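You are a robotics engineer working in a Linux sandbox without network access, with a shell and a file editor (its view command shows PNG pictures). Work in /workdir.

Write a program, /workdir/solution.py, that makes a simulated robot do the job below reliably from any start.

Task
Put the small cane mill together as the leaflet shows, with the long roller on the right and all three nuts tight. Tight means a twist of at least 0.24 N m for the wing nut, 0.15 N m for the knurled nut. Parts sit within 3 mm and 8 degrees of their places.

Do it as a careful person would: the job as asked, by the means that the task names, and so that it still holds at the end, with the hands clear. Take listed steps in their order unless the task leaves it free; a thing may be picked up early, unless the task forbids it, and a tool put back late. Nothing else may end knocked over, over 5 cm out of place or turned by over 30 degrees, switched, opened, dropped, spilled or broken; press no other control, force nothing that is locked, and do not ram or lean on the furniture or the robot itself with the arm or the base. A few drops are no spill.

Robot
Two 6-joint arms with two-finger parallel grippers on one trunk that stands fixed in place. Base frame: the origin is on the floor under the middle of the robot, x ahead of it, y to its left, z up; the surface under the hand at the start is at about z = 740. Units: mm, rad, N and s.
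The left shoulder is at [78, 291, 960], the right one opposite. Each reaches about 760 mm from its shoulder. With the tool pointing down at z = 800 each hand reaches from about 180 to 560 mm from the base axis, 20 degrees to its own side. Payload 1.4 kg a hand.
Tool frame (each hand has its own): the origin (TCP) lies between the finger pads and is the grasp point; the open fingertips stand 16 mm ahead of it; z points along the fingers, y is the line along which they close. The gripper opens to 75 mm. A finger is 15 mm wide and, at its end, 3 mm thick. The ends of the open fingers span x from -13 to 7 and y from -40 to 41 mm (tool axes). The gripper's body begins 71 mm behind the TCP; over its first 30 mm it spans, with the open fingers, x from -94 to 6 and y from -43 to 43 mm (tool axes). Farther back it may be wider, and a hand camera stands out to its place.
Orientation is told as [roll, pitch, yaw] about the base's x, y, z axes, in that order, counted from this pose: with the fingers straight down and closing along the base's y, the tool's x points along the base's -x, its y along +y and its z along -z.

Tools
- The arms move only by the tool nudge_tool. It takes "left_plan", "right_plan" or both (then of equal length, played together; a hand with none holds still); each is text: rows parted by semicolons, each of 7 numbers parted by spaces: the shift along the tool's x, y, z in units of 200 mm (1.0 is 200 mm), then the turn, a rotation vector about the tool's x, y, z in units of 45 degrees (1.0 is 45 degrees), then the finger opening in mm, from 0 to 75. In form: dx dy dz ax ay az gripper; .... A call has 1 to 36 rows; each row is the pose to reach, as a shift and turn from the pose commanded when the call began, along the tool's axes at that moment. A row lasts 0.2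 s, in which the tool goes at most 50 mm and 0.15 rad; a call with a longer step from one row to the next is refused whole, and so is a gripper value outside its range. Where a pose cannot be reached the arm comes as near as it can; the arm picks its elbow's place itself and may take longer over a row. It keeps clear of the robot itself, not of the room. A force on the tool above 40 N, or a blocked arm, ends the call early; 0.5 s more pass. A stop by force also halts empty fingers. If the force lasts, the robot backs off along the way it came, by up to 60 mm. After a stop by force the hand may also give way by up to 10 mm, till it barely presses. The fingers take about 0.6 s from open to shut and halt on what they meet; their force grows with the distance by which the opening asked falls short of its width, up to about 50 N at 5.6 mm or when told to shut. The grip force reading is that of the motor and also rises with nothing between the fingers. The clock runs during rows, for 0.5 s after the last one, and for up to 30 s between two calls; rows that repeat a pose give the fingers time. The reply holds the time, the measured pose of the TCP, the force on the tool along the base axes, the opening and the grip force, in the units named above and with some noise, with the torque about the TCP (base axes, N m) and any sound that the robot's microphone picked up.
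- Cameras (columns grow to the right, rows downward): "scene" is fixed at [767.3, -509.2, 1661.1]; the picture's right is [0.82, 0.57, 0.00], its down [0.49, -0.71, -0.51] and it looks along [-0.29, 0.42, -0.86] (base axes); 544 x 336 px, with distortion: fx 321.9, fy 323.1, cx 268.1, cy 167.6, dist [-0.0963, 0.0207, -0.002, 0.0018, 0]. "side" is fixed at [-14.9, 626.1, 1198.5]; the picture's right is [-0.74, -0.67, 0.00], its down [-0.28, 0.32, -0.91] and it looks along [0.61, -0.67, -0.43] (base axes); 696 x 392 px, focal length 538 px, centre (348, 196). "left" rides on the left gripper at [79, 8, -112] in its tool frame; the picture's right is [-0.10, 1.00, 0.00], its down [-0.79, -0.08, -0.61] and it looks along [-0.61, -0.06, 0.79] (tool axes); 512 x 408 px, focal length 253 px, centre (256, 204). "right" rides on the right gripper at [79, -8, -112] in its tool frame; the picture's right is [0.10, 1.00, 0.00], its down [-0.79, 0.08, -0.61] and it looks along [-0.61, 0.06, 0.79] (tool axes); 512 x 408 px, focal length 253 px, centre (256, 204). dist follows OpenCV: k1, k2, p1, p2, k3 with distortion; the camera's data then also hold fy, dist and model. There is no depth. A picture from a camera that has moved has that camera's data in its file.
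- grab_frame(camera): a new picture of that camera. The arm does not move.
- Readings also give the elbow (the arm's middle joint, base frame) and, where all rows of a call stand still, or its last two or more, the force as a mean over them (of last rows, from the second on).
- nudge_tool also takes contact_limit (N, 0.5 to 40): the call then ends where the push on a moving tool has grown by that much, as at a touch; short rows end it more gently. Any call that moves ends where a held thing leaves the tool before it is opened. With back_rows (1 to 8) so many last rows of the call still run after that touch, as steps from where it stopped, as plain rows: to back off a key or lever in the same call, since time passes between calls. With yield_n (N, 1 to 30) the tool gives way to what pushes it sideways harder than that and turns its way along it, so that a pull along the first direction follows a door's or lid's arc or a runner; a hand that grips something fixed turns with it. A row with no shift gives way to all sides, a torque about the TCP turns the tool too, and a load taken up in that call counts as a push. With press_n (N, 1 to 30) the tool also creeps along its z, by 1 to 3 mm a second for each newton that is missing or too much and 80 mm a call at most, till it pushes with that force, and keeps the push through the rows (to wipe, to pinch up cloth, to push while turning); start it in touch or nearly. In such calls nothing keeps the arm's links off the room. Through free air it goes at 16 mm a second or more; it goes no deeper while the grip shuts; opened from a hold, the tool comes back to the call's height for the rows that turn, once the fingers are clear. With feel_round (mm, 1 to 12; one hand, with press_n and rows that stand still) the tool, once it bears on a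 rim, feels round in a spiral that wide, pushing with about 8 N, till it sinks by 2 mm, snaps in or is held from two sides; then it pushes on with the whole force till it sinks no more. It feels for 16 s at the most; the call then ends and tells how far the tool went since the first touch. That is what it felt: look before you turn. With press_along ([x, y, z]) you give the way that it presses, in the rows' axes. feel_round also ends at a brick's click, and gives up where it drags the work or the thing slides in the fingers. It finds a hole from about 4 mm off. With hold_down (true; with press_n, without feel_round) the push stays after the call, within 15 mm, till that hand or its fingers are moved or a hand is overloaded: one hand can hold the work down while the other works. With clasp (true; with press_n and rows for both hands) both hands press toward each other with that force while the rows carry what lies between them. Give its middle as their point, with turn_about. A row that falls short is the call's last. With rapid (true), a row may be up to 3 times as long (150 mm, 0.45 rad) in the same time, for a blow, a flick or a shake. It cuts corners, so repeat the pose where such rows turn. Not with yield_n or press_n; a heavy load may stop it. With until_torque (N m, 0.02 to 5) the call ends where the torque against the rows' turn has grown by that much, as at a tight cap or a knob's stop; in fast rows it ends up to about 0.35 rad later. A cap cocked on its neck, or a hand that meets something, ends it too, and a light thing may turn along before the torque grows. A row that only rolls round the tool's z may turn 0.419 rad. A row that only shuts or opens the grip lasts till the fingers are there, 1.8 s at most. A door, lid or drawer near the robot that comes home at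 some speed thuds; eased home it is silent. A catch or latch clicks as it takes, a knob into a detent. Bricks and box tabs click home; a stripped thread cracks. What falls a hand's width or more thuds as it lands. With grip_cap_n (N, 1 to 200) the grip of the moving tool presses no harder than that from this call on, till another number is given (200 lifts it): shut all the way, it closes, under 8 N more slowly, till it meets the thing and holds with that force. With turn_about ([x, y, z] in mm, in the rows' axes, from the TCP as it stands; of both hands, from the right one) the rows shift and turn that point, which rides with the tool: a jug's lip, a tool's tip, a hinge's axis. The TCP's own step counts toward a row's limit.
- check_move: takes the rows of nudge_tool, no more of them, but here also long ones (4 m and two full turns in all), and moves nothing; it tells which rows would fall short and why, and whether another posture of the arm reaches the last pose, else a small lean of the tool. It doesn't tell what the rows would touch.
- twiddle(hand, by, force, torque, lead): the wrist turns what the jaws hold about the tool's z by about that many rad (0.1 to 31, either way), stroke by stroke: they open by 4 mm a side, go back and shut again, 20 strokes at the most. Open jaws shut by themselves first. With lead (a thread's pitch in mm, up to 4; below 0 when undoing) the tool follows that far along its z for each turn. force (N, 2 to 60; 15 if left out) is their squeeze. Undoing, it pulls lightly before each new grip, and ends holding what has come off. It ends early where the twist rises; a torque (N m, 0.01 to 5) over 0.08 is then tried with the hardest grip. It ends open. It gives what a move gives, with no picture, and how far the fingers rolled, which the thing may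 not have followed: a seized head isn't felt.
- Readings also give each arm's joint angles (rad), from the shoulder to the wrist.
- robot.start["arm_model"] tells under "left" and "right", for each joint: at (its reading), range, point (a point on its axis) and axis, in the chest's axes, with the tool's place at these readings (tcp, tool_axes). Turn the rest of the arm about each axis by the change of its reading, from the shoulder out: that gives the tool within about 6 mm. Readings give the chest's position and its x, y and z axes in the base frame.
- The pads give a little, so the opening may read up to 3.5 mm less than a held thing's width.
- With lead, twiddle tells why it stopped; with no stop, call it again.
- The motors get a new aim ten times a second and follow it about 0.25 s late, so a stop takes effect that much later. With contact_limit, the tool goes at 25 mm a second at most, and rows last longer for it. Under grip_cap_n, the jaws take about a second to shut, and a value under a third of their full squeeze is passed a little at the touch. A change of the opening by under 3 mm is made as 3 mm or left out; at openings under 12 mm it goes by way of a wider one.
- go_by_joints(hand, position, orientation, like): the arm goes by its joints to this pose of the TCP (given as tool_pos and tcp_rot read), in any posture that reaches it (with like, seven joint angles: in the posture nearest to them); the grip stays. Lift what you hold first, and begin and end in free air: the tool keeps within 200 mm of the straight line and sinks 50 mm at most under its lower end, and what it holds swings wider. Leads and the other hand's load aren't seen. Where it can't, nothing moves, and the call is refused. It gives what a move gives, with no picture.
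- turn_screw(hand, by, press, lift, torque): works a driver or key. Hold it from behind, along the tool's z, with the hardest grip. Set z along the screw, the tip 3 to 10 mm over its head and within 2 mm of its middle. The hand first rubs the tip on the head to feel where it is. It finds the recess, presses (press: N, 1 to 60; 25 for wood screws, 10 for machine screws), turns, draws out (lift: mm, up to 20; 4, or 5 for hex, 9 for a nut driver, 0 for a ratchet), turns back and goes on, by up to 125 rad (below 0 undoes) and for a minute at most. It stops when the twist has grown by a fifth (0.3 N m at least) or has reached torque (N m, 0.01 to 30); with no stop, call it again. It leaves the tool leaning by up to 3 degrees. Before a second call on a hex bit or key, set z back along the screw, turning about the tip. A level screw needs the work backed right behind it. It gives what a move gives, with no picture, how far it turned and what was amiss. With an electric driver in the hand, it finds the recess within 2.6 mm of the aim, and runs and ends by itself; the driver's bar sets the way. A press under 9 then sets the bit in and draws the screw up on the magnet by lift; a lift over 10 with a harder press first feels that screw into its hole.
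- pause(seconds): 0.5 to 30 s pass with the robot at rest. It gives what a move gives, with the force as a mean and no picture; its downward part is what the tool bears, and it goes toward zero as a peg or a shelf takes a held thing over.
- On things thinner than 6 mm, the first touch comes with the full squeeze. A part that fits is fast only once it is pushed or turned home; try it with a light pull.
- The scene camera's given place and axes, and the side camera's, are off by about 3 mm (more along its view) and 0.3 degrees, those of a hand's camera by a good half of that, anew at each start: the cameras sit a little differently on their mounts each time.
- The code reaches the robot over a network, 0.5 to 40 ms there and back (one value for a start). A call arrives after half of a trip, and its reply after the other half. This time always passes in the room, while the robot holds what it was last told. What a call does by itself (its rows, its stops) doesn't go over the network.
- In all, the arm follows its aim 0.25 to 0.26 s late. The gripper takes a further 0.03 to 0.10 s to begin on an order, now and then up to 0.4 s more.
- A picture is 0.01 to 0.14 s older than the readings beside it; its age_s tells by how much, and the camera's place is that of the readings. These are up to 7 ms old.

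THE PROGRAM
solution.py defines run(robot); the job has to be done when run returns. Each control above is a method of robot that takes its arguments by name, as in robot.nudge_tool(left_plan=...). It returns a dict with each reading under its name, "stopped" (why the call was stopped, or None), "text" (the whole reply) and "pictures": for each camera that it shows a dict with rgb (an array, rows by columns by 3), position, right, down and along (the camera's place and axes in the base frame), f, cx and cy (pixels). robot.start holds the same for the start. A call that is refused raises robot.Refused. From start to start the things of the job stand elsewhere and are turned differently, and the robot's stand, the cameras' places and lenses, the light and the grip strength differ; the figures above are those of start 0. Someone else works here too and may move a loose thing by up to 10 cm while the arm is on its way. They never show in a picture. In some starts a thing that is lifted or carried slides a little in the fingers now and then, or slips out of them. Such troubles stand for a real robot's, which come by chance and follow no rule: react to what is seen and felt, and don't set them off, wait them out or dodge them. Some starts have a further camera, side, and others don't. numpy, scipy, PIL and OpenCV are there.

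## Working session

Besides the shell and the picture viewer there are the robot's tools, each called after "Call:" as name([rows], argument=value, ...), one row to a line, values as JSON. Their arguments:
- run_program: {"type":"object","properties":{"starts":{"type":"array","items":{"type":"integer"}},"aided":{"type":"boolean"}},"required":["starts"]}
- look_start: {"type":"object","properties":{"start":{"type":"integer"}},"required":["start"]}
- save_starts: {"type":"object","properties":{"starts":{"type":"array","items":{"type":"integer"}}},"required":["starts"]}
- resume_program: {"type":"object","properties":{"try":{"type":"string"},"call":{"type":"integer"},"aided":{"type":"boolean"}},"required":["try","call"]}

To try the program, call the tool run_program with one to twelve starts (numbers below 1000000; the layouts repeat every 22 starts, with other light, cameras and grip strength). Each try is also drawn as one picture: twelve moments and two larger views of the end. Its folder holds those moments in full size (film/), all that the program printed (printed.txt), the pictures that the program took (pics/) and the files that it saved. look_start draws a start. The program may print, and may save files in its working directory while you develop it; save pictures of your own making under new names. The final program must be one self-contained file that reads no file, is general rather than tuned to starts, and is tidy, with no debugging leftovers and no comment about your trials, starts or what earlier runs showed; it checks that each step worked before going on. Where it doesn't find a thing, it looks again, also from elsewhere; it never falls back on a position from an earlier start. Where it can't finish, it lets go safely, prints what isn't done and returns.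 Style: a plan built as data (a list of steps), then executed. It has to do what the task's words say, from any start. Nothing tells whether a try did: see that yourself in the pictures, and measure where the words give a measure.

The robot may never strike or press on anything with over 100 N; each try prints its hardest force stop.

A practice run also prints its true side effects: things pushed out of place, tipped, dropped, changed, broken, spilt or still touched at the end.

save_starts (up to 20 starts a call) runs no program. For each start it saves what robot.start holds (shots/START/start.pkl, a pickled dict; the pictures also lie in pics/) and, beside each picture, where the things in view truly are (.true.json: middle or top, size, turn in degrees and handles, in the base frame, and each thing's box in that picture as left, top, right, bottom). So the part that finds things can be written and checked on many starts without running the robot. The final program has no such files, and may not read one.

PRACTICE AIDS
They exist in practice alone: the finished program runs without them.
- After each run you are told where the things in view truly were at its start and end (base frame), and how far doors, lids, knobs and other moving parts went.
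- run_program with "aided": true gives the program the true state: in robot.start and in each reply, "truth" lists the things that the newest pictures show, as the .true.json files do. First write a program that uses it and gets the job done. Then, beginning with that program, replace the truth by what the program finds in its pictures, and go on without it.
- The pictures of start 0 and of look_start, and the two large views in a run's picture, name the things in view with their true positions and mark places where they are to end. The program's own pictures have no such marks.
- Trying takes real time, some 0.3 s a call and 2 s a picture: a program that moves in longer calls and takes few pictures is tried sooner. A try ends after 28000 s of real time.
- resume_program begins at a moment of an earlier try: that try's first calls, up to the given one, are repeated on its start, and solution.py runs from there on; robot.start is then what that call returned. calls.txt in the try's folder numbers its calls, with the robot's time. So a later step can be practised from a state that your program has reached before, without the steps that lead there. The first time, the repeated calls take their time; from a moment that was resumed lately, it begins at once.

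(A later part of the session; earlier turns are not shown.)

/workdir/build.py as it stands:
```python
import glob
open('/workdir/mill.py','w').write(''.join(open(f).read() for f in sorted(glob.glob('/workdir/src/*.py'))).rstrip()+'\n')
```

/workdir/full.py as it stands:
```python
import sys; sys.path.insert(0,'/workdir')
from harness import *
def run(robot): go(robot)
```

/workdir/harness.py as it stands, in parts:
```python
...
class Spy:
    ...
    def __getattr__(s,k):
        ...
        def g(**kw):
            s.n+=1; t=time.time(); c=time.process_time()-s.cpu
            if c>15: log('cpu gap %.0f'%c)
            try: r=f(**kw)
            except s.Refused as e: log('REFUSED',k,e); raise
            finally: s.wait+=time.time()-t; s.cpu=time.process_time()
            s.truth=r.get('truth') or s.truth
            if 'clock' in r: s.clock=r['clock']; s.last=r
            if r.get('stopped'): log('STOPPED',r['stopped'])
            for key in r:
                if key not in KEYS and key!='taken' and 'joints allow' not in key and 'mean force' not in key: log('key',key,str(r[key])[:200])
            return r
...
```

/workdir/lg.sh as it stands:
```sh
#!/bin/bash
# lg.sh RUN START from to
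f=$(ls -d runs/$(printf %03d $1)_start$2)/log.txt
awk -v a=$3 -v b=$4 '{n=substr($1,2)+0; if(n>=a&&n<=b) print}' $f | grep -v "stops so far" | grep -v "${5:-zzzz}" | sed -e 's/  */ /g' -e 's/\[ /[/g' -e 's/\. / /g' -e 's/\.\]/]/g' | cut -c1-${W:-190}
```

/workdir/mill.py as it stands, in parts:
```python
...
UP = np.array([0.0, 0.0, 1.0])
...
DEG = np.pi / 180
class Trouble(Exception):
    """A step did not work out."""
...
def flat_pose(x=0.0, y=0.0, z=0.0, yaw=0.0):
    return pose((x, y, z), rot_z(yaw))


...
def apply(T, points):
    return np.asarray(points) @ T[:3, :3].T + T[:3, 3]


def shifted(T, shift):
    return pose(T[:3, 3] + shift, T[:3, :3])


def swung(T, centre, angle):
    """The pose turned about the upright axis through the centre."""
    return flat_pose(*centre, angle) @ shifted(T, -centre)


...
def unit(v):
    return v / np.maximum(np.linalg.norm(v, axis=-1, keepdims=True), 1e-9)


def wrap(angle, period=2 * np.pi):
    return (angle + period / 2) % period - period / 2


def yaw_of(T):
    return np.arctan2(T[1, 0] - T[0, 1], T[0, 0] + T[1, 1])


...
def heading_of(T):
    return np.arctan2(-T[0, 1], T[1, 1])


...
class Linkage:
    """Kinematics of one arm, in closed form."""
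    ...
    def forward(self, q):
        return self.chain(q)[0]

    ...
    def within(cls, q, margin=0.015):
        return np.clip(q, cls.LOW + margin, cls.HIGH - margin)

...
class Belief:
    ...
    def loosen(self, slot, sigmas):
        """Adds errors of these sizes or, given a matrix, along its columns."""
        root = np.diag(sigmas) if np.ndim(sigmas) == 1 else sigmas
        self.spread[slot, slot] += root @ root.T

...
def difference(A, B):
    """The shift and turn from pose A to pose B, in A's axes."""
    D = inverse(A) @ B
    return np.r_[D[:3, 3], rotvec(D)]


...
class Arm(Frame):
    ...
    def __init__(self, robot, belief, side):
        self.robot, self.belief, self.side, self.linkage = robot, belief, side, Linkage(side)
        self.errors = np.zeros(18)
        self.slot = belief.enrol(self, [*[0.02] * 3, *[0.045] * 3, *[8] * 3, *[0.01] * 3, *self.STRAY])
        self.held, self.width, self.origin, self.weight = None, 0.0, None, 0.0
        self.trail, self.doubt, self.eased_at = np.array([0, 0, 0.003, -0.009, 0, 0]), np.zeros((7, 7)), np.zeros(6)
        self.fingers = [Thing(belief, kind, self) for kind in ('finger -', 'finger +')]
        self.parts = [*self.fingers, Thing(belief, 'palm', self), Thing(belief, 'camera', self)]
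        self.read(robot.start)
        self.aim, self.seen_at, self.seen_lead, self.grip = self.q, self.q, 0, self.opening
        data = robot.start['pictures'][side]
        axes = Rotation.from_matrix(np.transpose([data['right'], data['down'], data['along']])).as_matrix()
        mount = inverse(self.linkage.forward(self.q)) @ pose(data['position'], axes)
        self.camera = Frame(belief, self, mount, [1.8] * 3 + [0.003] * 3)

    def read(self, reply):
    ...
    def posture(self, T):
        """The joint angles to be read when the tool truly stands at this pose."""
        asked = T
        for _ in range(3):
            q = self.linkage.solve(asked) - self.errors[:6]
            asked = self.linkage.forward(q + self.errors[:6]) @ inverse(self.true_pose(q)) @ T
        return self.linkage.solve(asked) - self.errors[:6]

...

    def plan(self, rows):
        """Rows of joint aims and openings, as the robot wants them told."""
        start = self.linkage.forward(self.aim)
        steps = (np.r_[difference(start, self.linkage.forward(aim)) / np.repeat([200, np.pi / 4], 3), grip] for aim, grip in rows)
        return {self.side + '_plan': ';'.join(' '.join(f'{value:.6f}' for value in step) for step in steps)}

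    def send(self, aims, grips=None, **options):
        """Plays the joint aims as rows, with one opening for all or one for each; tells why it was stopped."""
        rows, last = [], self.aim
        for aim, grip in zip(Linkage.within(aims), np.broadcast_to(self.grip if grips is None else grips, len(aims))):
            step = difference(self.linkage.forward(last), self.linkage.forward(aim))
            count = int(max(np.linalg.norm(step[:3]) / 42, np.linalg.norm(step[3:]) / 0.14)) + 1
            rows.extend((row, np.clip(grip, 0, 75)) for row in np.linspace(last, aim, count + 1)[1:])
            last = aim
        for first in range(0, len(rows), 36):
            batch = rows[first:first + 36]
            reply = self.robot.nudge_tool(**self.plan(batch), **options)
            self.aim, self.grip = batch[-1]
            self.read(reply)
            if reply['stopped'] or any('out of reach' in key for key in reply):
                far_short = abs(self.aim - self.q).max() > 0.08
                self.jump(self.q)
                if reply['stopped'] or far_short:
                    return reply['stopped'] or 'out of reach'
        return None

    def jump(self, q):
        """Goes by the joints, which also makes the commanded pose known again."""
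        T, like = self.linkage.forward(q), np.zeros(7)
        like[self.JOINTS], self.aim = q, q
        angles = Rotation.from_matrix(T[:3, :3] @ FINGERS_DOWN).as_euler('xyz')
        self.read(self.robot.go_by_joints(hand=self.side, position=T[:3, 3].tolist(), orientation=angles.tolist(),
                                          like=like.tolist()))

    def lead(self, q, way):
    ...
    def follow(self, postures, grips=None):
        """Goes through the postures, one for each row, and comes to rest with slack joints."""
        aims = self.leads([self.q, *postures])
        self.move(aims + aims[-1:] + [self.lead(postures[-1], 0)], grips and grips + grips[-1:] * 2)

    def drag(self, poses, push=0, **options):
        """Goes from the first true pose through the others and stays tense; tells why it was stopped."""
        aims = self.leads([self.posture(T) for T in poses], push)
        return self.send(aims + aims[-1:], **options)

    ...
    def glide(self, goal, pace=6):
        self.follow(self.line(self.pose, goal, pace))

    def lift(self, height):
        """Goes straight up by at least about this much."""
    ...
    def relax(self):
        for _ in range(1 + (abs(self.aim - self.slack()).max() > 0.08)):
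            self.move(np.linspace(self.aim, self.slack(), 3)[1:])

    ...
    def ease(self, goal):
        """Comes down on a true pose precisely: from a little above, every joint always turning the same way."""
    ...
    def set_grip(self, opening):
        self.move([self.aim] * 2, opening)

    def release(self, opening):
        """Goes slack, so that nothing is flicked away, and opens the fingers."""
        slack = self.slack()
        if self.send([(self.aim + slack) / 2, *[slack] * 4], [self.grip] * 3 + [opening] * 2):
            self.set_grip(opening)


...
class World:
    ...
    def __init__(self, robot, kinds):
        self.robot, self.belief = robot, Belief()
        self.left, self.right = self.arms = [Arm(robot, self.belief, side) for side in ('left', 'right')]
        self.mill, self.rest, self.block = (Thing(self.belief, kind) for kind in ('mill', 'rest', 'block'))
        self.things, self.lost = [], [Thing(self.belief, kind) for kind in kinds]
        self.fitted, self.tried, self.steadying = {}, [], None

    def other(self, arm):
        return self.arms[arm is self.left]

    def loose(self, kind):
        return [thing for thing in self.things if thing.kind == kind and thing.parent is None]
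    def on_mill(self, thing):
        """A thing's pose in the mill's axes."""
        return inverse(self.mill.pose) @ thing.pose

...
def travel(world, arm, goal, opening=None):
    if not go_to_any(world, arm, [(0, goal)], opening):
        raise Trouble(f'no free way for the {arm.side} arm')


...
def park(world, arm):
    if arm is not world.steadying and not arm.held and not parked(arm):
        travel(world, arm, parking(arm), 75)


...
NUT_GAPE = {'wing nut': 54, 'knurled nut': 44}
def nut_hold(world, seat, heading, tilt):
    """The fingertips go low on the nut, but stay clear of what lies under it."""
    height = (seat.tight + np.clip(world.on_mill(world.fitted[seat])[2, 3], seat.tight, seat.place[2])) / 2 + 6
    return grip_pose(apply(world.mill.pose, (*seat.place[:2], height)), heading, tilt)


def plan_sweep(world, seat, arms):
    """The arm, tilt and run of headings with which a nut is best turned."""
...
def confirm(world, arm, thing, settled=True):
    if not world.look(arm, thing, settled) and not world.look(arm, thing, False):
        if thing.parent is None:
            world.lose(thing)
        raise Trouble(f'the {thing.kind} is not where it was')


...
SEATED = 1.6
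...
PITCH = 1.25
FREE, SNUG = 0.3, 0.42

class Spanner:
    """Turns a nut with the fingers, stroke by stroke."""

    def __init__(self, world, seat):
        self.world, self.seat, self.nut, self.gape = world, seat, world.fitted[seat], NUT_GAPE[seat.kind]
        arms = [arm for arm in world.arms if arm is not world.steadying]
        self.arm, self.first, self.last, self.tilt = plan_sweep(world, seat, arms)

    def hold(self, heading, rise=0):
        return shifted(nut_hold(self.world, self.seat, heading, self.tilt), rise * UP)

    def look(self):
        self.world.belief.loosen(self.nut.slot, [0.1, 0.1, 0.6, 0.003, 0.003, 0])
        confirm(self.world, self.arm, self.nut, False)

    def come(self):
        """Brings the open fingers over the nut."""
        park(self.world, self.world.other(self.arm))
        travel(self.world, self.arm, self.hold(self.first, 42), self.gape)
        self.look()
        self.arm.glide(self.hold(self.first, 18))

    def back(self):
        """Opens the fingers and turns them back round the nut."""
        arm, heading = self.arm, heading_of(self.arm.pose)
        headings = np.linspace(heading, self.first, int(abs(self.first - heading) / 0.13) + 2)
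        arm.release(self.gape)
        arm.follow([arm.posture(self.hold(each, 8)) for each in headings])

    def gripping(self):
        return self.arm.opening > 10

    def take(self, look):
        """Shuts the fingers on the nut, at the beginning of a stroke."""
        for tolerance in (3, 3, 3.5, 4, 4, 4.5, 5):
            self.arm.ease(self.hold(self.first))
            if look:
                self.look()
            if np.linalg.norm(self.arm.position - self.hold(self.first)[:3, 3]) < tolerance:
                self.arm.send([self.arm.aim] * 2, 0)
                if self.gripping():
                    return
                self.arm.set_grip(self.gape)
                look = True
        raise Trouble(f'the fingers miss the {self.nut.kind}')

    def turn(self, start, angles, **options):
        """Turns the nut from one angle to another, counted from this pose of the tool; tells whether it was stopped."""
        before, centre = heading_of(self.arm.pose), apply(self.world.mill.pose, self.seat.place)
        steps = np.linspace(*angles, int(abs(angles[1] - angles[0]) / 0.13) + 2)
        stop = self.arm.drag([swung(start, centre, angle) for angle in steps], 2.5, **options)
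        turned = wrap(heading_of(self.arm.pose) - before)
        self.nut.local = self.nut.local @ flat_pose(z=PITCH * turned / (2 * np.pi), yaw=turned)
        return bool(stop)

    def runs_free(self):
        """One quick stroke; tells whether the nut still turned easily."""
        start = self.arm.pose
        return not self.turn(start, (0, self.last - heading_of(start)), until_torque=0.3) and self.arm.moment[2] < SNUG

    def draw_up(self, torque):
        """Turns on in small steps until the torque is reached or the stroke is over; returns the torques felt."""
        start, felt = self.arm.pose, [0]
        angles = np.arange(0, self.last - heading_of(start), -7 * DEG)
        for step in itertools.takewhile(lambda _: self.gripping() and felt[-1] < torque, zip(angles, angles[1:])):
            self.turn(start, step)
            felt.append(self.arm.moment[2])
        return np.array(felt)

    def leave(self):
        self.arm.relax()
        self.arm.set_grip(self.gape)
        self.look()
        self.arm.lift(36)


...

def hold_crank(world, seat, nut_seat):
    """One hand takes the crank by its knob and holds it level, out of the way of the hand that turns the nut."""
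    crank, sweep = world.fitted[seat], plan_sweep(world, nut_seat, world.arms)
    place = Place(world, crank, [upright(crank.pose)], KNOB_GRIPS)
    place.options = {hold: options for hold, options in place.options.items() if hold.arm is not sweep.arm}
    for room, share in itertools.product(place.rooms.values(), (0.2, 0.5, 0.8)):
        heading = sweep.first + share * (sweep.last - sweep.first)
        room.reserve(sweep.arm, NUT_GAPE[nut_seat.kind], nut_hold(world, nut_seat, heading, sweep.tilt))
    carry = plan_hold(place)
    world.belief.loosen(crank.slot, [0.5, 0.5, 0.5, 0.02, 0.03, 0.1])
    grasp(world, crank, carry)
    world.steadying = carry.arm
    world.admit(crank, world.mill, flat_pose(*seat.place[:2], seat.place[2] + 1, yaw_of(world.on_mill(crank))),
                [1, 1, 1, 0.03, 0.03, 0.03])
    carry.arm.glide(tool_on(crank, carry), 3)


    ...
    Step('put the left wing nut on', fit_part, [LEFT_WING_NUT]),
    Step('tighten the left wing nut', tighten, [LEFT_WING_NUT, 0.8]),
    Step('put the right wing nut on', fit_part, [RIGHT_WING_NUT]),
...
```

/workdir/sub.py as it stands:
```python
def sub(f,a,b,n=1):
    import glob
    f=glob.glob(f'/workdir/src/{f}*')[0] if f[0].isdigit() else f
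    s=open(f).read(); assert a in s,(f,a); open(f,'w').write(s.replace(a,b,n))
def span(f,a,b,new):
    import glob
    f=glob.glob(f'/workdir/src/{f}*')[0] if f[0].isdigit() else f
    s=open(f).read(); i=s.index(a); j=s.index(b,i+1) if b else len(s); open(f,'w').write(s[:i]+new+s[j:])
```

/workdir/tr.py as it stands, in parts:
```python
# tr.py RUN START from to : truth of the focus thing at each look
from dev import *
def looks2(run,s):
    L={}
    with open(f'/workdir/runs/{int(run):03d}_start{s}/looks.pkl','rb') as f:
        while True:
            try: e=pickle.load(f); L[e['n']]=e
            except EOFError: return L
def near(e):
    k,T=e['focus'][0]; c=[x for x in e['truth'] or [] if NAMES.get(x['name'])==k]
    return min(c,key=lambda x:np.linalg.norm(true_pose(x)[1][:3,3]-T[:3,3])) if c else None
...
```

```bash
cd /workdir && python3 - <<'E'
from sub import *
span('50','    def plan(self, rows):','    def jump(self, q):','''    def plan(self, rows):
        """Rows of joint aims and openings, as the robot wants them told."""
        turn, lines = np.zeros(3), []
        for aim, grip in rows:
            shift, spin = self.way_to(aim).reshape(2, 3)
            turn = spin - 2 * np.pi * unit(spin) * (np.linalg.norm(spin - turn) > np.pi)
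            lines.append(' '.join(f'{value:.6f}' for value in (*shift / 200, *turn / (np.pi / 4), np.clip(grip, 0, 75))))
        return {self.side + '_plan': ';'.join(lines)}

    def way_to(self, aim):
        return difference(self.linkage.forward(self.aim), self.linkage.forward(aim))

    def send(self, aims, grips=None, **options):
        """Plays the joint aims as rows, with one opening for all or one for each; tells why it was stopped."""
        rows, last = [], self.aim
        for aim, grip in zip(Linkage.within(aims), np.broadcast_to(self.grip if grips is None else grips, len(aims))):
            step = difference(self.linkage.forward(last), self.linkage.forward(aim))
            count = int(max(np.linalg.norm(step[:3]) / 42, np.linalg.norm(step[3:]) / 0.14)) + 1
            rows.extend((row, grip) for row in np.linspace(last, aim, count + 1)[1:])
            last = aim
        while rows:
            batch = list(itertools.takewhile(lambda row: np.linalg.norm(self.way_to(row[0])[3:]) < 2.8, rows[:36]))
            reply, rows = self.robot.nudge_tool(**self.plan(batch), **options), rows[len(batch):]
            self.aim, self.grip = batch[-1]
            self.read(reply)
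            if reply['stopped'] or any('out of reach' in key for key in reply):
                far_short = abs(self.aim - self.q).max() > 0.08
                self.jump(self.q)
                self.partner.jump(self.partner.aim)
                if reply['stopped'] or far_short:
                    return reply['stopped'] or 'out of reach'
        return None

''')
sub('50','which also makes the commanded pose known again.','which also makes the commanded pose known again: a stop resets it for both arms.')
sub('50','self.held, self.width, self.origin, self.weight = None, 0.0, None, 0.0','self.partner, self.held, self.width, self.origin, self.weight = None, None, 0.0, None, 0.0')
sub('60',"""for side in ('left', 'right')]
""","""for side in ('left', 'right')]
        self.left.partner, self.right.partner = self.right, self.left
""")
sub('60','''    def other(self, arm):
        return self.arms[arm is self.left]

''','')
import glob,re
for f in glob.glob('src/*.py'):
    s=open(f).read()
    s=re.sub(r'(?:self\.)?world\.other\(([\w.]+)\)',r'\1.partner',s); open(f,'w').write(s)

span('90','class Spanner:','def hold_crank','''class Spanner:
    """Turns a nut with the fingers, stroke by stroke."""

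    def __init__(self, world, seat):
        self.world, self.seat, self.nut, self.gape = world, seat, world.fitted[seat], NUT_GAPE[seat.kind]
        arms = [arm for arm in world.arms if arm is not world.steadying]
        self.arm, self.first, self.last, self.tilt = plan_sweep(world, seat, arms)
        self.start = self.first

    def hold(self, heading, rise=0):
        return shifted(nut_hold(self.world, self.seat, heading, self.tilt), rise * UP)

    def look(self):
        self.world.belief.loosen(self.nut.slot, [0.1, 0.1, 0.6, 0.003, 0.003, 0])
        confirm(self.world, self.arm, self.nut, False)

    def come(self):
        """Brings the open fingers over the nut."""
        park(self.world, self.arm.partner)
        travel(self.world, self.arm, self.hold(self.first, 42), self.gape)
        self.look()
        self.arm.glide(self.hold(self.first, 18))

    def square_start(self):
        """The best heading at which the fingers meet a wing nut's hub or else its tips squarely."""
        self.look()
        hub, tips = (self.first - (self.first - yaw_of(self.nut.pose) - turn) % np.pi for turn in (-6 * DEG, 96 * DEG))
        return hub if hub - self.last > min(55 * DEG, tips - self.last + 15 * DEG) else tips

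    def back(self, snug=False):
        """Opens the fingers and turns them back round the nut; they would glance off a snug nut's wings if askew."""
        arm, heading = self.arm, heading_of(self.arm.pose)
        arm.release(self.gape)
        self.start = self.square_start() if snug and self.nut.kind == 'wing nut' else self.first
        headings = np.linspace(heading, self.start, int(abs(self.start - heading) / 0.13) + 2)
        arm.follow([arm.posture(self.hold(each, 8)) for each in headings])

    def take(self, look):
        """Shuts the fingers on the nut, at the beginning of a stroke."""
        for tolerance in (3, 3, 3.5, 4, 4, 4.5, 5):
            self.arm.ease(self.hold(self.start))
            if look:
                self.look()
            if np.linalg.norm(self.arm.position - self.hold(self.start)[:3, 3]) < tolerance:
                self.arm.send([self.arm.aim] * 2, 0)
                if self.arm.opening > 10:
                    return
                self.arm.set_grip(self.gape)
                look = True
        raise Trouble(f'the fingers miss the {self.nut.kind}')

    def turn(self, start, angles, **options):
        """Turns the nut from one angle to another, counted from this pose of the tool; tells whether it was stopped."""
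        before, centre = heading_of(self.arm.pose), apply(self.world.mill.pose, self.seat.place)
        steps = np.linspace(*angles, int(abs(angles[1] - angles[0]) / 0.13) + 2)
        stop = self.arm.drag([swung(start, centre, angle) for angle in steps], 2.5, **options)
        turned = wrap(heading_of(self.arm.pose) - before)
        self.nut.local = self.nut.local @ flat_pose(z=PITCH * turned / (2 * np.pi), yaw=turned)
        return bool(stop)

    def runs_free(self):
        """One quick stroke; tells whether the nut still turned easily."""
        start = self.arm.pose
        return not self.turn(start, (0, self.last - heading_of(start)), until_torque=0.3) and self.arm.moment[2] < SNUG

    def draw_up(self, torque):
        """Turns on in small steps until the torque is reached or the stroke is over; returns the last torque felt.

        If the fingers begin to slide off, the nut counts as snug and no more.
        """
        start, width, felt = self.arm.pose, self.arm.opening, SNUG
        angles = np.arange(0, self.last - heading_of(start), -7 * DEG)
        for step in itertools.takewhile(lambda _: felt < torque, zip(angles, angles[1:])):
            if self.turn(start, step) or self.arm.opening < max(10, width - 1.5):
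                return SNUG
            felt = self.arm.moment[2]
        return felt

    def leave(self):
        self.arm.relax()
        self.arm.set_grip(self.gape)
        self.look()
        self.arm.lift(36)


def tighten(world, seat, torque):
    """Runs a nut down its thread and draws it up until the wrist reads this torque, and does so again in a new grip."""
    spanner, snug, proofs = Spanner(world, seat), False, 0
    spanner.come()
    for stroke in range(int(70 / (spanner.first - spanner.last))):
        spanner.take(stroke % 5 == 0)
        if not snug and spanner.runs_free():
            proofs = 0
        else:
            felt = spanner.draw_up(torque)
            snug, proofs = felt > FREE or not snug, proofs + (felt >= torque)
            if proofs == 2:
                break
        spanner.back(snug)
    else:
        raise Trouble(f'the {seat.kind} does not get tight')
    spanner.leave()
    if world.on_mill(spanner.nut)[2, 3] > seat.tight + SEATED:
        raise Trouble(f'the {seat.kind} is stuck above its seat')


''')
sub('95','WING_NUT, 0.8]','WING_NUT, 0.7]',2)
sub('harness.py',"and 'mean force' not in key","and 'mean force' not in key and 'stops so far' not in key and 'every row' not in key and 'stopped in row' not in key")
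E
python3 build.py; grep -n "other(" src/*.py harness.py; python3 -c "import mill"; cp full.py solution.py
```

```text
(no output)
```

Call:
run_program(starts=[14,15,16,17], aided=true)

```text
start 14: the program ran to its end; ended at 2233 s after 1171 calls; force stops 0; side effects: none; picture: runs/053_start14/film.png
truly, at the start (base frame, mm): brass bush middle [482.0, 122.0, 750.0], turned -105.0 degrees; short roller middle [621.0, 215.0, 799.0], turned -81.0 degrees; mill gear middle [618.0, -230.0, 749.0], turned -93.0 degrees; brass bush middle [516.0, 188.0, 750.0], turned -69.0 degrees; long roller middle [632.0, 144.0, 811.0], turned -81.0 degrees; mill gear middle [636.0, -341.0, 749.0], turned -91.0 degrees; bridge plate middle [389.0, 147.0, 757.0], turned -61.0 degrees; mill crank middle [544.0, -273.0, 770.0], turned -82.0 degrees; drain strainer middle [535.0, 263.0, 755.0], turned -110.0 degrees; wing nut middle [367.0, -139.0, 750.0], turned 3.0 degrees; wing nut middle [348.0, -260.0, 750.0], turned 1.0 degrees; knurled nut middle [483.0, -371.0, 747.0], turned -60.0 degrees; bridge rest middle [389.0, 147.0, 746.0], turned -61.0 degrees; cane mill leaflet middle [801.0, -160.0, 873.0], turned -87.0 degrees; drilled block middle [627.0, 179.0, 751.0], turned -81.0 degrees
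truly, at the end (base frame, mm): brass bush middle [535.0, -26.0, 791.0], turned -102.0 degrees; short roller middle [535.0, -26.0, 838.0], turned -98.0 degrees; mill gear middle [535.0, -26.0, 879.0], turned 0.0 degrees; brass bush middle [535.0, -74.0, 791.0], turned -108.0 degrees; long roller middle [535.0, -74.0, 851.0], turned -168.0 degrees; mill gear middle [535.0, -74.0, 879.0], turned -77.0 degrees; bridge plate middle [535.0, -50.0, 863.0], turned -89.0 degrees; mill crank middle [585.0, -59.0, 919.0], turned 16.0 degrees; drain strainer middle [476.0, -50.0, 795.0], turned -150.0 degrees; wing nut middle [535.0, 35.0, 879.0], turned -48.0 degrees; wing nut middle [535.0, -135.0, 879.0], turned -8.0 degrees; knurled nut middle [535.0, -74.0, 910.0], turned -109.0 degrees; bridge rest middle [388.0, 130.0, 746.0], turned -58.0 degrees
0 ok #22 27s; 1 ok #67 93s; 2 ok #115 167s; 3 ok #115 167s; 4 ok #157 227s; 5 ok #157 227s; 6 ok #209 310s; 7 ok #209 310s; 8 ok #247 369s; 9 ok #247 369s;   the fingers do not get to the plate
  the fingers do not get to the plate
  the right arm was stopped: stopped in row 5 (right hand): the held thing left the tool; the commanded pose is now the measured one
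10 ok #403 632s; 11 ok #451 702s; 12 ok #598 1064s; 13 ok #634 1116s; 14 ok #755 1451s; 15 ok #797 1511s; 16 ok #853 1597s; 17 ok #920 1708s; 18 ok #969 1786s; 19 ok #981 1807s; 20 ok #1146 2193s; 21 ok #1151 2205s; 22 ok #1169 2228s; 23 ok #1171 2233s; 
real 2725 s, waited 2591, cpu 134

start 15: the program ran to its end; ended at 2064 s after 1056 calls; force stops 0; side effects: none; picture: runs/053_start15/film.png
truly, at the start (base frame, mm): brass bush middle [443.0, 29.0, 750.0], turned -61.0 degrees; short roller middle [619.0, 236.0, 799.0], turned -67.0 degrees; mill gear middle [641.0, -240.0, 749.0], turned -83.0 degrees; brass bush middle [547.0, 103.0, 750.0], turned -90.0 degrees; long roller middle [647.0, 170.0, 811.0], turned -67.0 degrees; mill gear middle [641.0, -318.0, 749.0], turned -97.0 degrees; bridge plate middle [435.0, 233.0, 757.0], turned -68.0 degrees; mill crank middle [568.0, -311.0, 770.0], turned -93.0 degrees; drain strainer middle [541.0, 216.0, 755.0], turned -65.0 degrees; wing nut middle [501.0, -234.0, 750.0], turned 3.0 degrees; wing nut middle [475.0, -341.0, 750.0], turned 30.0 degrees; knurled nut middle [521.0, -394.0, 747.0], turned -119.0 degrees; bridge rest middle [435.0, 233.0, 746.0], turned -68.0 degrees
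truly, at the end (base frame, mm): brass bush middle [534.0, -74.0, 791.0], turned -61.0 degrees; short roller middle [535.0, -25.0, 838.0], turned -106.0 degrees; mill gear middle [535.0, -25.0, 879.0], turned -9.0 degrees; brass bush middle [535.0, -26.0, 791.0], turned -7.0 degrees; long roller middle [534.0, -74.0, 850.0], turned -164.0 degrees; mill gear middle [533.0, -75.0, 879.0], turned -74.0 degrees; bridge plate middle [534.0, -49.0, 863.0], turned -90.0 degrees; mill crank middle [583.0, -59.0, 919.0], turned 18.0 degrees; drain strainer middle [476.0, -51.0, 795.0], turned -114.0 degrees; wing nut middle [535.0, 35.0, 879.0], turned 4.0 degrees; wing nut middle [535.0, -135.0, 879.0], turned -14.0 degrees; knurled nut middle [534.0, -74.0, 910.0], turned 150.0 degrees; bridge rest middle [435.0, 233.0, 746.0], turned -68.0 degrees
0 ok #22 27s; 1 ok #67 96s;   the bush is not where it was
2 ok #124 188s; 3 ok #124 188s; 4 ok #177 267s; 5 ok #177 267s; 6 ok #227 347s; 7 ok #227 347s; 8 ok #275 424s; 9 ok #275 424s; 10 ok #320 493s; 11 ok #359 555s; 12 ok #498 912s; 13 ok #540 974s; 14 ok #674 1329s; 15 ok #714 1388s; 16 ok #758 1459s; 17 ok #823 1565s; 18 ok #866 1629s; 19 ok #880 1654s; 20 ok #1033 2026s; 21 ok #1038 2039s; 22 ok #1054 2059s; 23 ok #1056 2064s; 
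real 2522 s, waited 2401, cpu 123

start 16: the program ran to its end; ended at 364 s after 221 calls; force stops 0; side effects: none; picture: runs/053_start16/film.png
truly, at the start (base frame, mm): brass bush middle [426.0, 26.0, 750.0], turned -110.0 degrees; short roller middle [666.0, 164.0, 799.0], turned -112.0 degrees; mill gear middle [649.0, -229.0, 749.0], turned -93.0 degrees; brass bush middle [519.0, 135.0, 750.0], turned -102.0 degrees; long roller middle [639.0, 97.0, 811.0], turned -112.0 degrees; mill gear middle [653.0, -337.0, 749.0], turned -66.0 degrees; bridge plate middle [449.0, 194.0, 757.0], turned -98.0 degrees; mill crank middle [551.0, -284.0, 770.0], turned -105.0 degrees; drain strainer middle [542.0, 291.0, 755.0], turned -70.0 degrees; wing nut middle [362.0, -131.0, 750.0], turned 3.0 degrees; wing nut middle [398.0, -177.0, 750.0], turned 34.0 degrees; knurled nut middle [404.0, -254.0, 747.0], turned -113.0 degrees; bridge rest middle [449.0, 194.0, 746.0], turned -98.0 degrees
truly, at the end (base frame, mm): brass bush middle [535.0, -27.0, 791.0], turned -92.0 degrees; short roller middle [666.0, 164.0, 799.0], turned -112.0 degrees; mill gear middle [649.0, -229.0, 749.0], turned -93.0 degrees; brass bush middle [535.0, 118.0, 750.0], turned -139.0 degrees; long roller middle [639.0, 97.0, 811.0], turned -112.0 degrees; mill gear middle [653.0, -337.0, 749.0], turned -66.0 degrees; bridge plate middle [449.0, 194.0, 757.0], turned -98.0 degrees; mill crank middle [551.0, -284.0, 770.0], turned -105.0 degrees; drain strainer middle [476.0, -51.0, 795.0], turned -124.0 degrees; wing nut middle [362.0, -131.0, 750.0], turned 3.0 degrees; wing nut middle [398.0, -177.0, 750.0], turned 34.0 degrees; knurled nut middle [404.0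, -254.0, 747.0], turned -113.0 degrees; bridge rest middle [449.0, 194.0, 746.0], turned -98.0 degrees
0 ok #22 27s;   the strainer is not where it was
1 ok #75 109s; 2 ok #121 183s; 3 ok #121 183s;   the left arm was stopped: stopped in row 7 (left hand): the held thing left the tool; the commanded pose is now the measured one
  the fingers shut to 16 mm on the bush
  the fingers shut to 16 mm on the bush
  the fingers shut to 16 mm on the bush
  the fingers shut to 16 mm on the bush
4 FAILED #221 364s

real 372 s, waited 318, cpu 51

start 17: the program ran to its end; ended at 2179 s after 1077 calls; force stops 0; side effects: none; picture: runs/053_start17/film.png
truly, at the start (base frame, mm): brass bush middle [505.0, 117.0, 750.0], turned -121.0 degrees; short roller middle [662.0, 238.0, 799.0], turned -108.0 degrees; mill gear middle [668.0, -141.0, 749.0], turned -92.0 degrees; brass bush middle [491.0, 191.0, 750.0], turned -70.0 degrees; long roller middle [640.0, 169.0, 811.0], turned -108.0 degrees; mill gear middle [635.0, -279.0, 749.0], turned -118.0 degrees; bridge plate middle [361.0, 92.0, 757.0], turned -52.0 degrees; mill crank middle [545.0, -270.0, 770.0], turned -111.0 degrees; drain strainer middle [548.0, 266.0, 755.0], turned -80.0 degrees; wing nut middle [418.0, -162.0, 750.0], turned -55.0 degrees; wing nut middle [416.0, -249.0, 750.0], turned 42.0 degrees; knurled nut middle [346.0, -305.0, 747.0], turned -128.0 degrees; bridge rest middle [361.0, 92.0, 746.0], turned -52.0 degrees; drilled block middle [651.0, 203.0, 751.0], turned -108.0 degrees
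truly, at the end (base frame, mm): brass bush middle [535.0, -26.0, 791.0], turned -128.0 degrees; short roller middle [535.0, -26.0, 838.0], turned -98.0 degrees; mill gear middle [535.0, -75.0, 879.0], turned -81.0 degrees; brass bush middle [535.0, -74.0, 791.0], turned -99.0 degrees; long roller middle [535.0, -75.0, 850.0], turned -171.0 degrees; mill gear middle [536.0, -26.0, 880.0], turned 0.0 degrees; bridge plate middle [535.0, -51.0, 863.0], turned -90.0 degrees; mill crank middle [585.0, -61.0, 919.0], turned 15.0 degrees; drain strainer middle [476.0, -51.0, 795.0], turned -132.0 degrees; wing nut middle [535.0, 35.0, 879.0], turned -54.0 degrees; wing nut middle [535.0, -135.0, 879.0], turned -10.0 degrees; knurled nut middle [535.0, -75.0, 910.0], turned 107.0 degrees; bridge rest middle [362.0, 92.0, 746.0], turned -52.0 degrees
0 ok #22 27s; 1 ok #64 96s; 2 ok #102 156s; 3 ok #102 156s; 4 ok #146 223s; 5 ok #146 223s; 6 ok #187 291s; 7 ok #187 291s; 8 ok #230 358s; 9 ok #230 358s; 10 ok #276 436s; 11 ok #313 492s; 12 ok #436 836s; 13 ok #475 893s; 14 ok #597 1228s;   the fingers shut to 35 mm on the gear
15 ok #654 1314s;   the fingers shut to 35 mm on the gear
  the fingers shut to 35 mm on the gear
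  the fingers shut to 35 mm on the gear
  the fingers shut to 35 mm on the gear
16 ok #783 1544s; 17 ok #848 1661s; 18 ok #893 1731s; 19 ok #905 1753s; 20 ok #1054 2142s; 21 ok #1059 2154s; 22 ok #1075 2174s; 23 ok #1077 2179s; 
real 2637 s, waited 2503, cpu 136
```

```bash
cd /workdir && ./lg.sh 53 16 121 165 "key " | cut -c1-165
```

```text
#121 183s look l bush OK 0.56/68 mill 0.61 [0.1 24.1 40.7] lean 2.0 yaw 15 | err [-2.8 1.8 -0.2] tilt 0 yaw -92.0
#121 183s ===== 3 see that the left bush is home
#121 183s ===== 4 press in the right bush
#123 190s travel r [300 -380 1020] miss [3 1 1] cpu 0.7 sim 7
#125 193s travel l [508 139 819] miss [-0 0 -1] cpu 0.9 sim 3
#126 193s look l bush uns OK 0.84/185 mill 0.55 [-15.8 185.7 -0.4] lean 0.7 yaw 2 | err [-2.4 1.5 -0.1] tilt 0 yaw -102.0
#126 193s TAKE bush left cost 1.6 at [517 136 740] head -13 tilt 40 goal [532 -73 781]
#128 196s travel l [508 139 789] miss [-4 2 -5] cpu 1.0 sim 3
#129 196s look l bush OK 0.85/183 mill 0.58 [-15.8 185.8 -0.5] lean 0.5 yaw -1 | err [-2.3 1.5 -0.2] tilt 0 yaw -102.0
#130 198s glide l moved [1.9 -1.8 0.3] F [3.3 -1.4 -0.8] open 46.9
#131 201s ease l miss [-0.6 -0.1 1.6] [0.1 -0.1 0 ] trail [-2 1 2 -8 -5 1] w 0.0 q3 1.94
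#132 201s look l bush OK 0.78/182 mill 0.59 [-15.8 185.8 -0.5] lean 0.4 yaw -1 | err [-2.4 1.5 -0.2] tilt 0 yaw -102.0
#133 204s ease l miss [0.2 -0.8 -2.1] [0 0 -0.1] trail [-2 -2 3 -6 -4 1] w 0.0 q3 1.94
#134 204s look l bush OK 0.77/181 mill 0.60 [-15.9 185.8 -0.4] lean 0.5 yaw -1 | err [-2.5 1.5 -0.1] tilt 0 yaw -102.0
#135 207s ease l miss [0.8 0.6 1 ] [-0 -0.1 0.1] trail [-2 -1 4 -7 -4 1] w 0.0 q3 1.94
#136 207s look l bush OK 0.80/182 mill 0.59 [-16 185.8 -0.4] lean 0.4 yaw -1 | err [-2.6 1.6 -0.1] tilt 0 yaw -102.0
#137 209s set_grip l 0.0 moved [0.1 -0 0.1] F [2.1 -1.8 -0.6] open 24.1
#138 209s look l bush OK 0.76/156 mill 0.59 [-16.1 185.9 -0.3] lean 0.4 yaw -1 | err [-3.5 1.6 -0 ] tilt 0 yaw -105.0
#139 212s glide l moved [-1.9 0.2 33.8] F [1 -0.6 -1.2] open 24.1
#139 212s lift l 35.0 moved [-1.9 0.2 33.8] F [1 -0.6 -1.2] open 24.1
#140 212s look l bush uns OK 0.68/154 mill 0.55 [-17.5 186.6 34.2] lean 0.8 yaw -1 | err [-2.7 2.4 0.5] tilt 0 yaw -105.0
#142 216s STOPPED stopped in row 7 (left hand): the held thing left the tool; the commanded pose is now the measured one
#144 217s TROUBLE the left arm was stopped: stopped in row 7 (left hand): the held thing left the tool; the commanded pose is now the measured one @ move < follow < 
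#147 224s travel l [300 380 1020] miss [0 1 -0] cpu 0.4 sim 5
#150 228s shoot left fing 0.74 fing 0.95 mill 0.70 plat 0.93 rest 0.65 cran 0.76 gear 0.30 gear 0.25 shor 0.40 long 0.60 bloc 0.85 wing 0.70 wing 0.61 stra 0.77
#150 228s found bush [529 123 740] -0 off 15 WRONG
#150 228s still lost []
#152 232s travel l [300 380 1020] miss [0 1 0] cpu 0.3 sim 4
#155 241s travel r [518 120 817] miss [-0 0 0] cpu 0.7 sim 9
#156 241s look r bush uns OK 0.23/184 mill 0.47 [-2.3 172.4 -0.4] lean 0.5 yaw 3 | err [-7.7 4.1 -0.1] tilt 180 yaw -142.0
#156 241s TAKE bush right cost 2.5 at [530 123 740] head 18 tilt 50 goal [532 -73 781]
#158 244s travel r [520 120 787] miss [-2 -1 -1] cpu 1.0 sim 3
#159 244s look r bush OK 0.24/176 mill 0.40 [-1.5 172.6 -0.8] lean 0.5 yaw 5 | err [-6.9 4.4 -0.5] tilt 180 yaw -142.0
#160 246s glide r moved [2 -3 -5.4] F [0.4 2 0.1] open 46.9
#161 249s ease r miss [-0.5 -0.8 -2.3] [-0.4 0.3 0.1] trail [-4 -1 9 -10 -0 -3] w 0.0 q3 1.20
#162 249s look r bush OK 0.27/175 mill 0.40 [-1.3 172.5 -0.9] lean 0.1 yaw 6 | err [-6.7 4.4 -0.5] tilt 180 yaw -142.0
#163 252s ease r miss [-1.5 -2.8 0.1] [-0.2 0.2 -0 ] trail [-4 2 4 -10 0 -2] w 0.0 q3 1.23
#164 252s look r bush OK 0.31/174 mill 0.39 [-1.5 172.3 -0.8] lean 0.4 yaw 8 | err [-6.9 4.2 -0.4] tilt 180 yaw -142.0
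#165 256s ease r miss [-0.4 -0.3 1 ] [0.1 -0.1 0.1] trail [-4 3 2 -8 0 -2] w 0.0 q3 1.24
```

```bash
cd /workdir && cat ov.py; python3 tr.py 53 16 121 221 | cut -c1-120 | awk 'NR<26'
```

```text
# python3 ov.py RUN n1 n2 ... [-s scale] [-b halfbox] : overlays round the focus thing
from dev import *
import glob,json,argparse
ap=argparse.ArgumentParser(); ap.add_argument('run'); ap.add_argument('start'); ap.add_argument('ns',nargs='*',type=int); ap.add_argument('-s',type=float,default=3); ap.add_argument('-b',type=int,default=60); ap.add_argument('-c',type=int,default=3); ap.add_argument('-r',action='store_true'); A=ap.parse_args()
d=f'runs/{int(A.run):03d}_start{A.start}'; L={}
with open(d+'/looks.pkl','rb') as f:
    while True:
        try: e=pickle.load(f); L[e['n']]=e
        except EOFError: break
if not A.ns: print(' '.join('%d%s'%(n,e['side'][0]) for n,e in L.items())); sys.exit()
class C: pass
ims=[];labs=[]
for n in A.ns:
    n=min(L,key=lambda m:abs(m-n)); e=L[n]; c=C(); c.pose=e['cam']
    p=Picture(dict(rgb=cv2.imdecode(e['png'],1)[:,:,::-1],**e['lens']),c); s=A.s
    im=cv2.resize((255*(p.rgb[:,:,::-1]/255.)**.6).astype(np.uint8),None,fx=s,fy=s,interpolation=cv2.INTER_CUBIC)
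    for i,(k,T) in enumerate([] if A.r else e['things']+e['hands'][:2]+e['hands'][3:6]):
        if k in('palm','camera'): continue
        f=Fitter(p,SHAPES[k],[(SHAPES[a],b) for a,b in e['things']+e['hands'] if b is not T]); f.MOST=700 if k=='mill' else 260
        for x in (p.project(apply(T,f.visible(T)[0]))[0]+.5)*s-.5: cv2.circle(im,(int(x[0]*16),int(x[1]*16)),int(min(14,6*s)),(255,0,255),-1,cv2.LINE_AA,4)
    if e['focus'] and A.b:
        k,T=e['focus'][0]; u=p.project(apply(T,SHAPES[k].centre))[0]; u=np.clip(u,A.b,p.size-A.b); im=im[int((u[1]-A.b)*s):int((u[1]+A.b)*s),int((u[0]-A.b)*s):int((u[0]+A.b)*s)]
    ims.append(np.ascontiguousarray(im[::-1,::-1])); labs.append('%d%s %s'%(n,e['side'][0],[x and round(float(x),2) for x in e['shares']]))
mont(ims,'v/a.png',min(A.c,len(ims)),labels=labs)
121 l bush ([535.0, -27.0, 791.0], [781.0, 801.0], -92.0, 0)
126 l bush ([519.0, 135.0, 750.0], [740.0, 760.0], -102.0, 0)
129 l bush ([519.0, 135.0, 750.0], [740.0, 760.0], -102.0, 0)
132 l bush ([519.0, 135.0, 750.0], [740.0, 760.0], -102.0, 0)
134 l bush ([519.0, 135.0, 750.0], [740.0, 760.0], -102.0, 0)
136 l bush ([519.0, 135.0, 750.0], [740.0, 760.0], -102.0, 0)
138 l bush ([520.0, 135.0, 750.0], [740.0, 760.0], -105.0, 0)
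140 l bush ([518.0, 135.0, 784.0], [774.0, 794.0], -105.0, 0)
156 r bush ([538.0, 119.0, 750.0], [740.0, 760.0], -142.0, 180)
159 r bush ([538.0, 119.0, 750.0], [740.0, 760.0], -142.0, 180)
162 r bush ([538.0, 119.0, 750.0], [740.0, 760.0], -142.0, 180)
164 r bush ([538.0, 119.0, 750.0], [740.0, 760.0], -142.0, 180)
166 r bush ([538.0, 119.0, 750.0], [740.0, 760.0], -142.0, 180)
174 l bush ([536.0, 122.0, 750.0], [740.0, 760.0], -141.0, 180)
177 l bush ([536.0, 122.0, 750.0], [740.0, 760.0], -141.0, 180)
180 l bush ([536.0, 122.0, 750.0], [740.0, 760.0], -141.0, 180)
187 l bush ([535.0, 119.0, 750.0], [740.0, 760.0], -139.0, 180)
190 l bush ([535.0, 119.0, 750.0], [740.0, 760.0], -139.0, 180)
193 l bush ([535.0, 119.0, 750.0], [740.0, 760.0], -139.0, 180)
195 l bush ([535.0, 119.0, 750.0], [740.0, 760.0], -139.0, 180)
202 l bush ([535.0, 119.0, 750.0], [740.0, 760.0], -139.0, 180)
208 r bush ([535.0, 119.0, 750.0], [740.0, 760.0], -139.0, 180)
209 r bush ([535.0, 119.0, 750.0], [740.0, 760.0], -139.0, 180)
212 r bush ([535.0, 119.0, 750.0], [740.0, 760.0], -139.0, 180)
214 r bush ([535.0, 119.0, 750.0], [740.0, 760.0], -139.0, 180)
```

```bash
cd /workdir && for f in runs/0[2-5]*/log.txt; do awk -v f=${f:5:11} '/=====/{step=$4" "$5" "$6" "$7" "$8} /TAKE/{k=$4" "$5; t=$2; n++} /left the tool|slipped out/ && step!~/tighten/ && /TROUBLE|STOPPED/{ if($2+0>last+3) print f, $1, $2, k, "take#"n, "at", t; last=$2+0}' $f; done | head -40; echo; ./lg.sh 53 14 247 345 "key \|look" | cut -c1-150
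```

```text
029_start3/ #482 788s plate right take#10 at 772s
029_start7/ #309 501s short roller take#5 at 484s
053_start14 #345 543s plate right take#9 at 506s
053_start16 #142 216s bush left take#4 at 193s
053_start17 #610 1246s gear right take#9 at 1234s

#247 369s ===== 9 see that the long roller is upright
#247 369s ===== 10 lay the bridge plate on
#249 374s travel r [300 -380 1020] miss [1 1 -2] cpu 0.5 sim 5
#251 380s travel l [386 167 810] miss [-5 1 -1] cpu 0.7 sim 5
#252 380s TAKE plate left cost 0.1 at [381 158 739] head -62 tilt 20 goal [390 120 740]
#254 382s travel l [379 161 780] miss [-7 3 -3] cpu 1.0 sim 3
#256 384s glide l moved [7.3 -6.7 -5.6] F [-1 0.8 -0.1] open 54.0
#257 387s ease l miss [1.8 -0.7 5.5] [-0.3 -0.1 0.2] trail [-3 6 -0 -14 -1 -3] w 0.0 q3 2.08
#259 390s ease l miss [2.2 -0.3 4 ] [-0.4 -0 0.3] trail [-1 8 3 -19 1 -4] w 0.0 q3 2.08
#261 393s ease l miss [2.6 -2 4.1] [-0.3 0 0.1] trail [-1 9 6 -20 2 -4] w 0.0 q3 2.07
#263 396s ease l miss [0.9 -1.1 4 ] [-0.2 0.4 0.4] trail [-1 10 8 -20 3 -6] w 0.0 q3 2.08
#265 400s ease l miss [0.5 -0.4 4.2] [-0.2 0.2 0.4] trail [-1 12 10 -20 3 -7] w 0.0 q3 2.08
#267 403s ease l miss [-1.6 0.4 4.2] [-0.1 0.5 0.2] trail [-0 14 10 -20 4 -7] w 0.0 q3 2.08
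#268 403s TROUBLE the fingers do not get to the plate @ reach < grasp < take < fetch < fit_part
#271 410s travel l [300 380 1020] miss [2 -0 -1] cpu 0.7 sim 6
#273 414s travel l [378 161 810] miss [-1 2 0] cpu 0.5 sim 5
#274 414s TAKE plate left cost 0.1 at [382 148 739] head -61 tilt 20 goal [390 120 740]
#276 417s travel l [380 151 781] miss [-5 3 -1] cpu 1.0 sim 3
#278 419s glide l moved [3.1 -1.7 -6.1] F [1 0.2 0.5] open 54.0
#279 422s ease l miss [-1 0.5 2.3] [0.5 0.3 0.5] trail [-1 15 11 -20 2 -9] w 0.0 q3 2.07
#281 425s ease l miss [-3.8 1.6 2.8] [0.4 0.8 0.5] trail [-1 17 11 -20 2 -11] w 0.0 q3 2.07
#283 428s ease l miss [-1.8 0.2 3.1] [0.4 0.8 0.3] trail [-1 17 13 -20 1 -11] w 0.0 q3 2.06
#285 431s ease l miss [-1.7 1.7 3.3] [0.5 0.8 0.6] trail [-1 18 14 -20 1 -12] w 0.0 q3 2.06
#287 434s ease l miss [-2.3 2.1 3.1] [0.2 0.6 -0.1] trail [-1 19 14 -20 1 -12] w 0.0 q3 2.07
#289 437s ease l miss [-3.2 1.5 3 ] [0.3 0.9 0.3] trail [-1 20 14 -20 1 -12] w 0.0 q3 2.07
#290 437s TROUBLE the fingers do not get to the plate @ reach < grasp < take < fetch < fit_part
#293 444s travel l [300 380 1020] miss [1 -0 -0] cpu 0.6 sim 6
#295 452s travel r [384 141 810] miss [-1 -4 -2] cpu 0.6 sim 8
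#296 452s TAKE plate left cost 0.1 at [382 148 740] head -62 tilt 20 goal [390 120 740]
#298 460s travel r [300 -380 1020] miss [4 1 -0] cpu 0.7 sim 8
#300 465s travel l [380 152 782] miss [-1 2 0] cpu 0.6 sim 5
#302 467s glide l moved [1.6 -3.7 -5.9] F [0.7 0.3 -0.5] open 54.0
#303 470s ease l miss [-3.1 1.9 1.6] [0.9 1 0.4] trail [-1 20 15 -20 1 -13] w 0.0 q3 2.04
#305 473s ease l miss [-3.2 0.7 3 ] [0.2 1 0.2] trail [-1 20 16 -20 1 -13] w 0.0 q3 2.05
#307 476s ease l miss [-2.7 1.8 2.9] [0.2 1 0.2] trail [-0 20 16 -20 1 -14] w 0.0 q3 2.05
#309 479s ease l miss [-3.7 1.5 3 ] [0.2 0.9 -0.2] trail [-0 20 17 -20 2 -13] w 0.0 q3 2.06
#311 482s ease l miss [-4.4 1.9 3.1] [0.2 0.9 -0.1] trail [-0 20 16 -20 3 -13] w 0.0 q3 2.06
#313 486s ease l miss [-1.4 0.7 2.8] [0.1 0.9 0.2] trail [0 20 17 -20 3 -13] w 0.0 q3 2.05
#315 487s set_grip l 0.0 moved [0.5 -0.8 0.2] F [3.5 -0.1 1.8] open 31.9
#317 490s glide l moved [-0.6 0.3 33 ] F [1.2 -0.9 -4.3] open 31.9
#317 490s lift l 35.0 moved [-0.6 0.3 33 ] F [1.2 -0.9 -4.3] open 31.9
#320 495s travel l [390 120 771] miss [0 1 -0] cpu 1.0 sim 5
#322 498s ease l miss [2.2 1.2 10.9] [0.2 -0 0.1] trail [1 20 19 -20 2 -13] w 3.2 q3 1.79
#323 501s dip l 19.9 moved [0.1 -0.3 1.6] F [-8.2 4.7 15.5] open 31.9
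#325 506s glide l moved [1.2 -0.3 38.5] F [-1 1.4 -0.4] open 49.7
#325 506s lift l 39.7 moved [1.2 -0.3 38.5] F [-1 1.4 -0.4] open 49.7
#326 506s TAKE plate right cost 4.5 at [392 121 742] head 59 tilt 45 goal [533 -53 859]
#328 513s travel l [300 380 1020] miss [1 -0 -1] cpu 0.6 sim 7
#330 521s travel r [387 112 780] miss [-2 -5 -4] cpu 0.9 sim 8
#332 523s glide r moved [-4.9 6.1 -7.7] F [1.3 1.6 -0.7] open 54.0
#333 526s ease r miss [0.9 -0.4 -0 ] [-0.1 0.2 0.1] trail [-1 3 5 -13 -4 0] w 0.0 q3 1.81
#335 529s ease r miss [-0.5 -1.7 0 ] [-0 -0.2 0.1] trail [-1 5 2 -11 -4 2] w 0.0 q3 1.83
#337 532s ease r miss [0 0.1 -0.9] [-0 0.2 0.2] trail [-1 4 2 -11 -3 2] w 0.0 q3 1.81
#339 534s set_grip r 0.0 moved [0.9 1.8 1.7] F [-1.3 -0.5 -0.9] open 31.6
#341 537s glide r moved [-1.4 -2.7 28.6] F [1.2 0.3 -6.2] open 31.6
#342 539s glide r moved [-0.7 -1.3 6.7] F [1.7 1.7 -5.9] open 31.6
#342 539s lift r 35.0 moved [-2 -4 35.3] F [1.7 1.7 -5.9] open 31.6
#345 543s STOPPED stopped in row 5 (right hand): the held thing left the tool; the commanded pose is now the measured one
```

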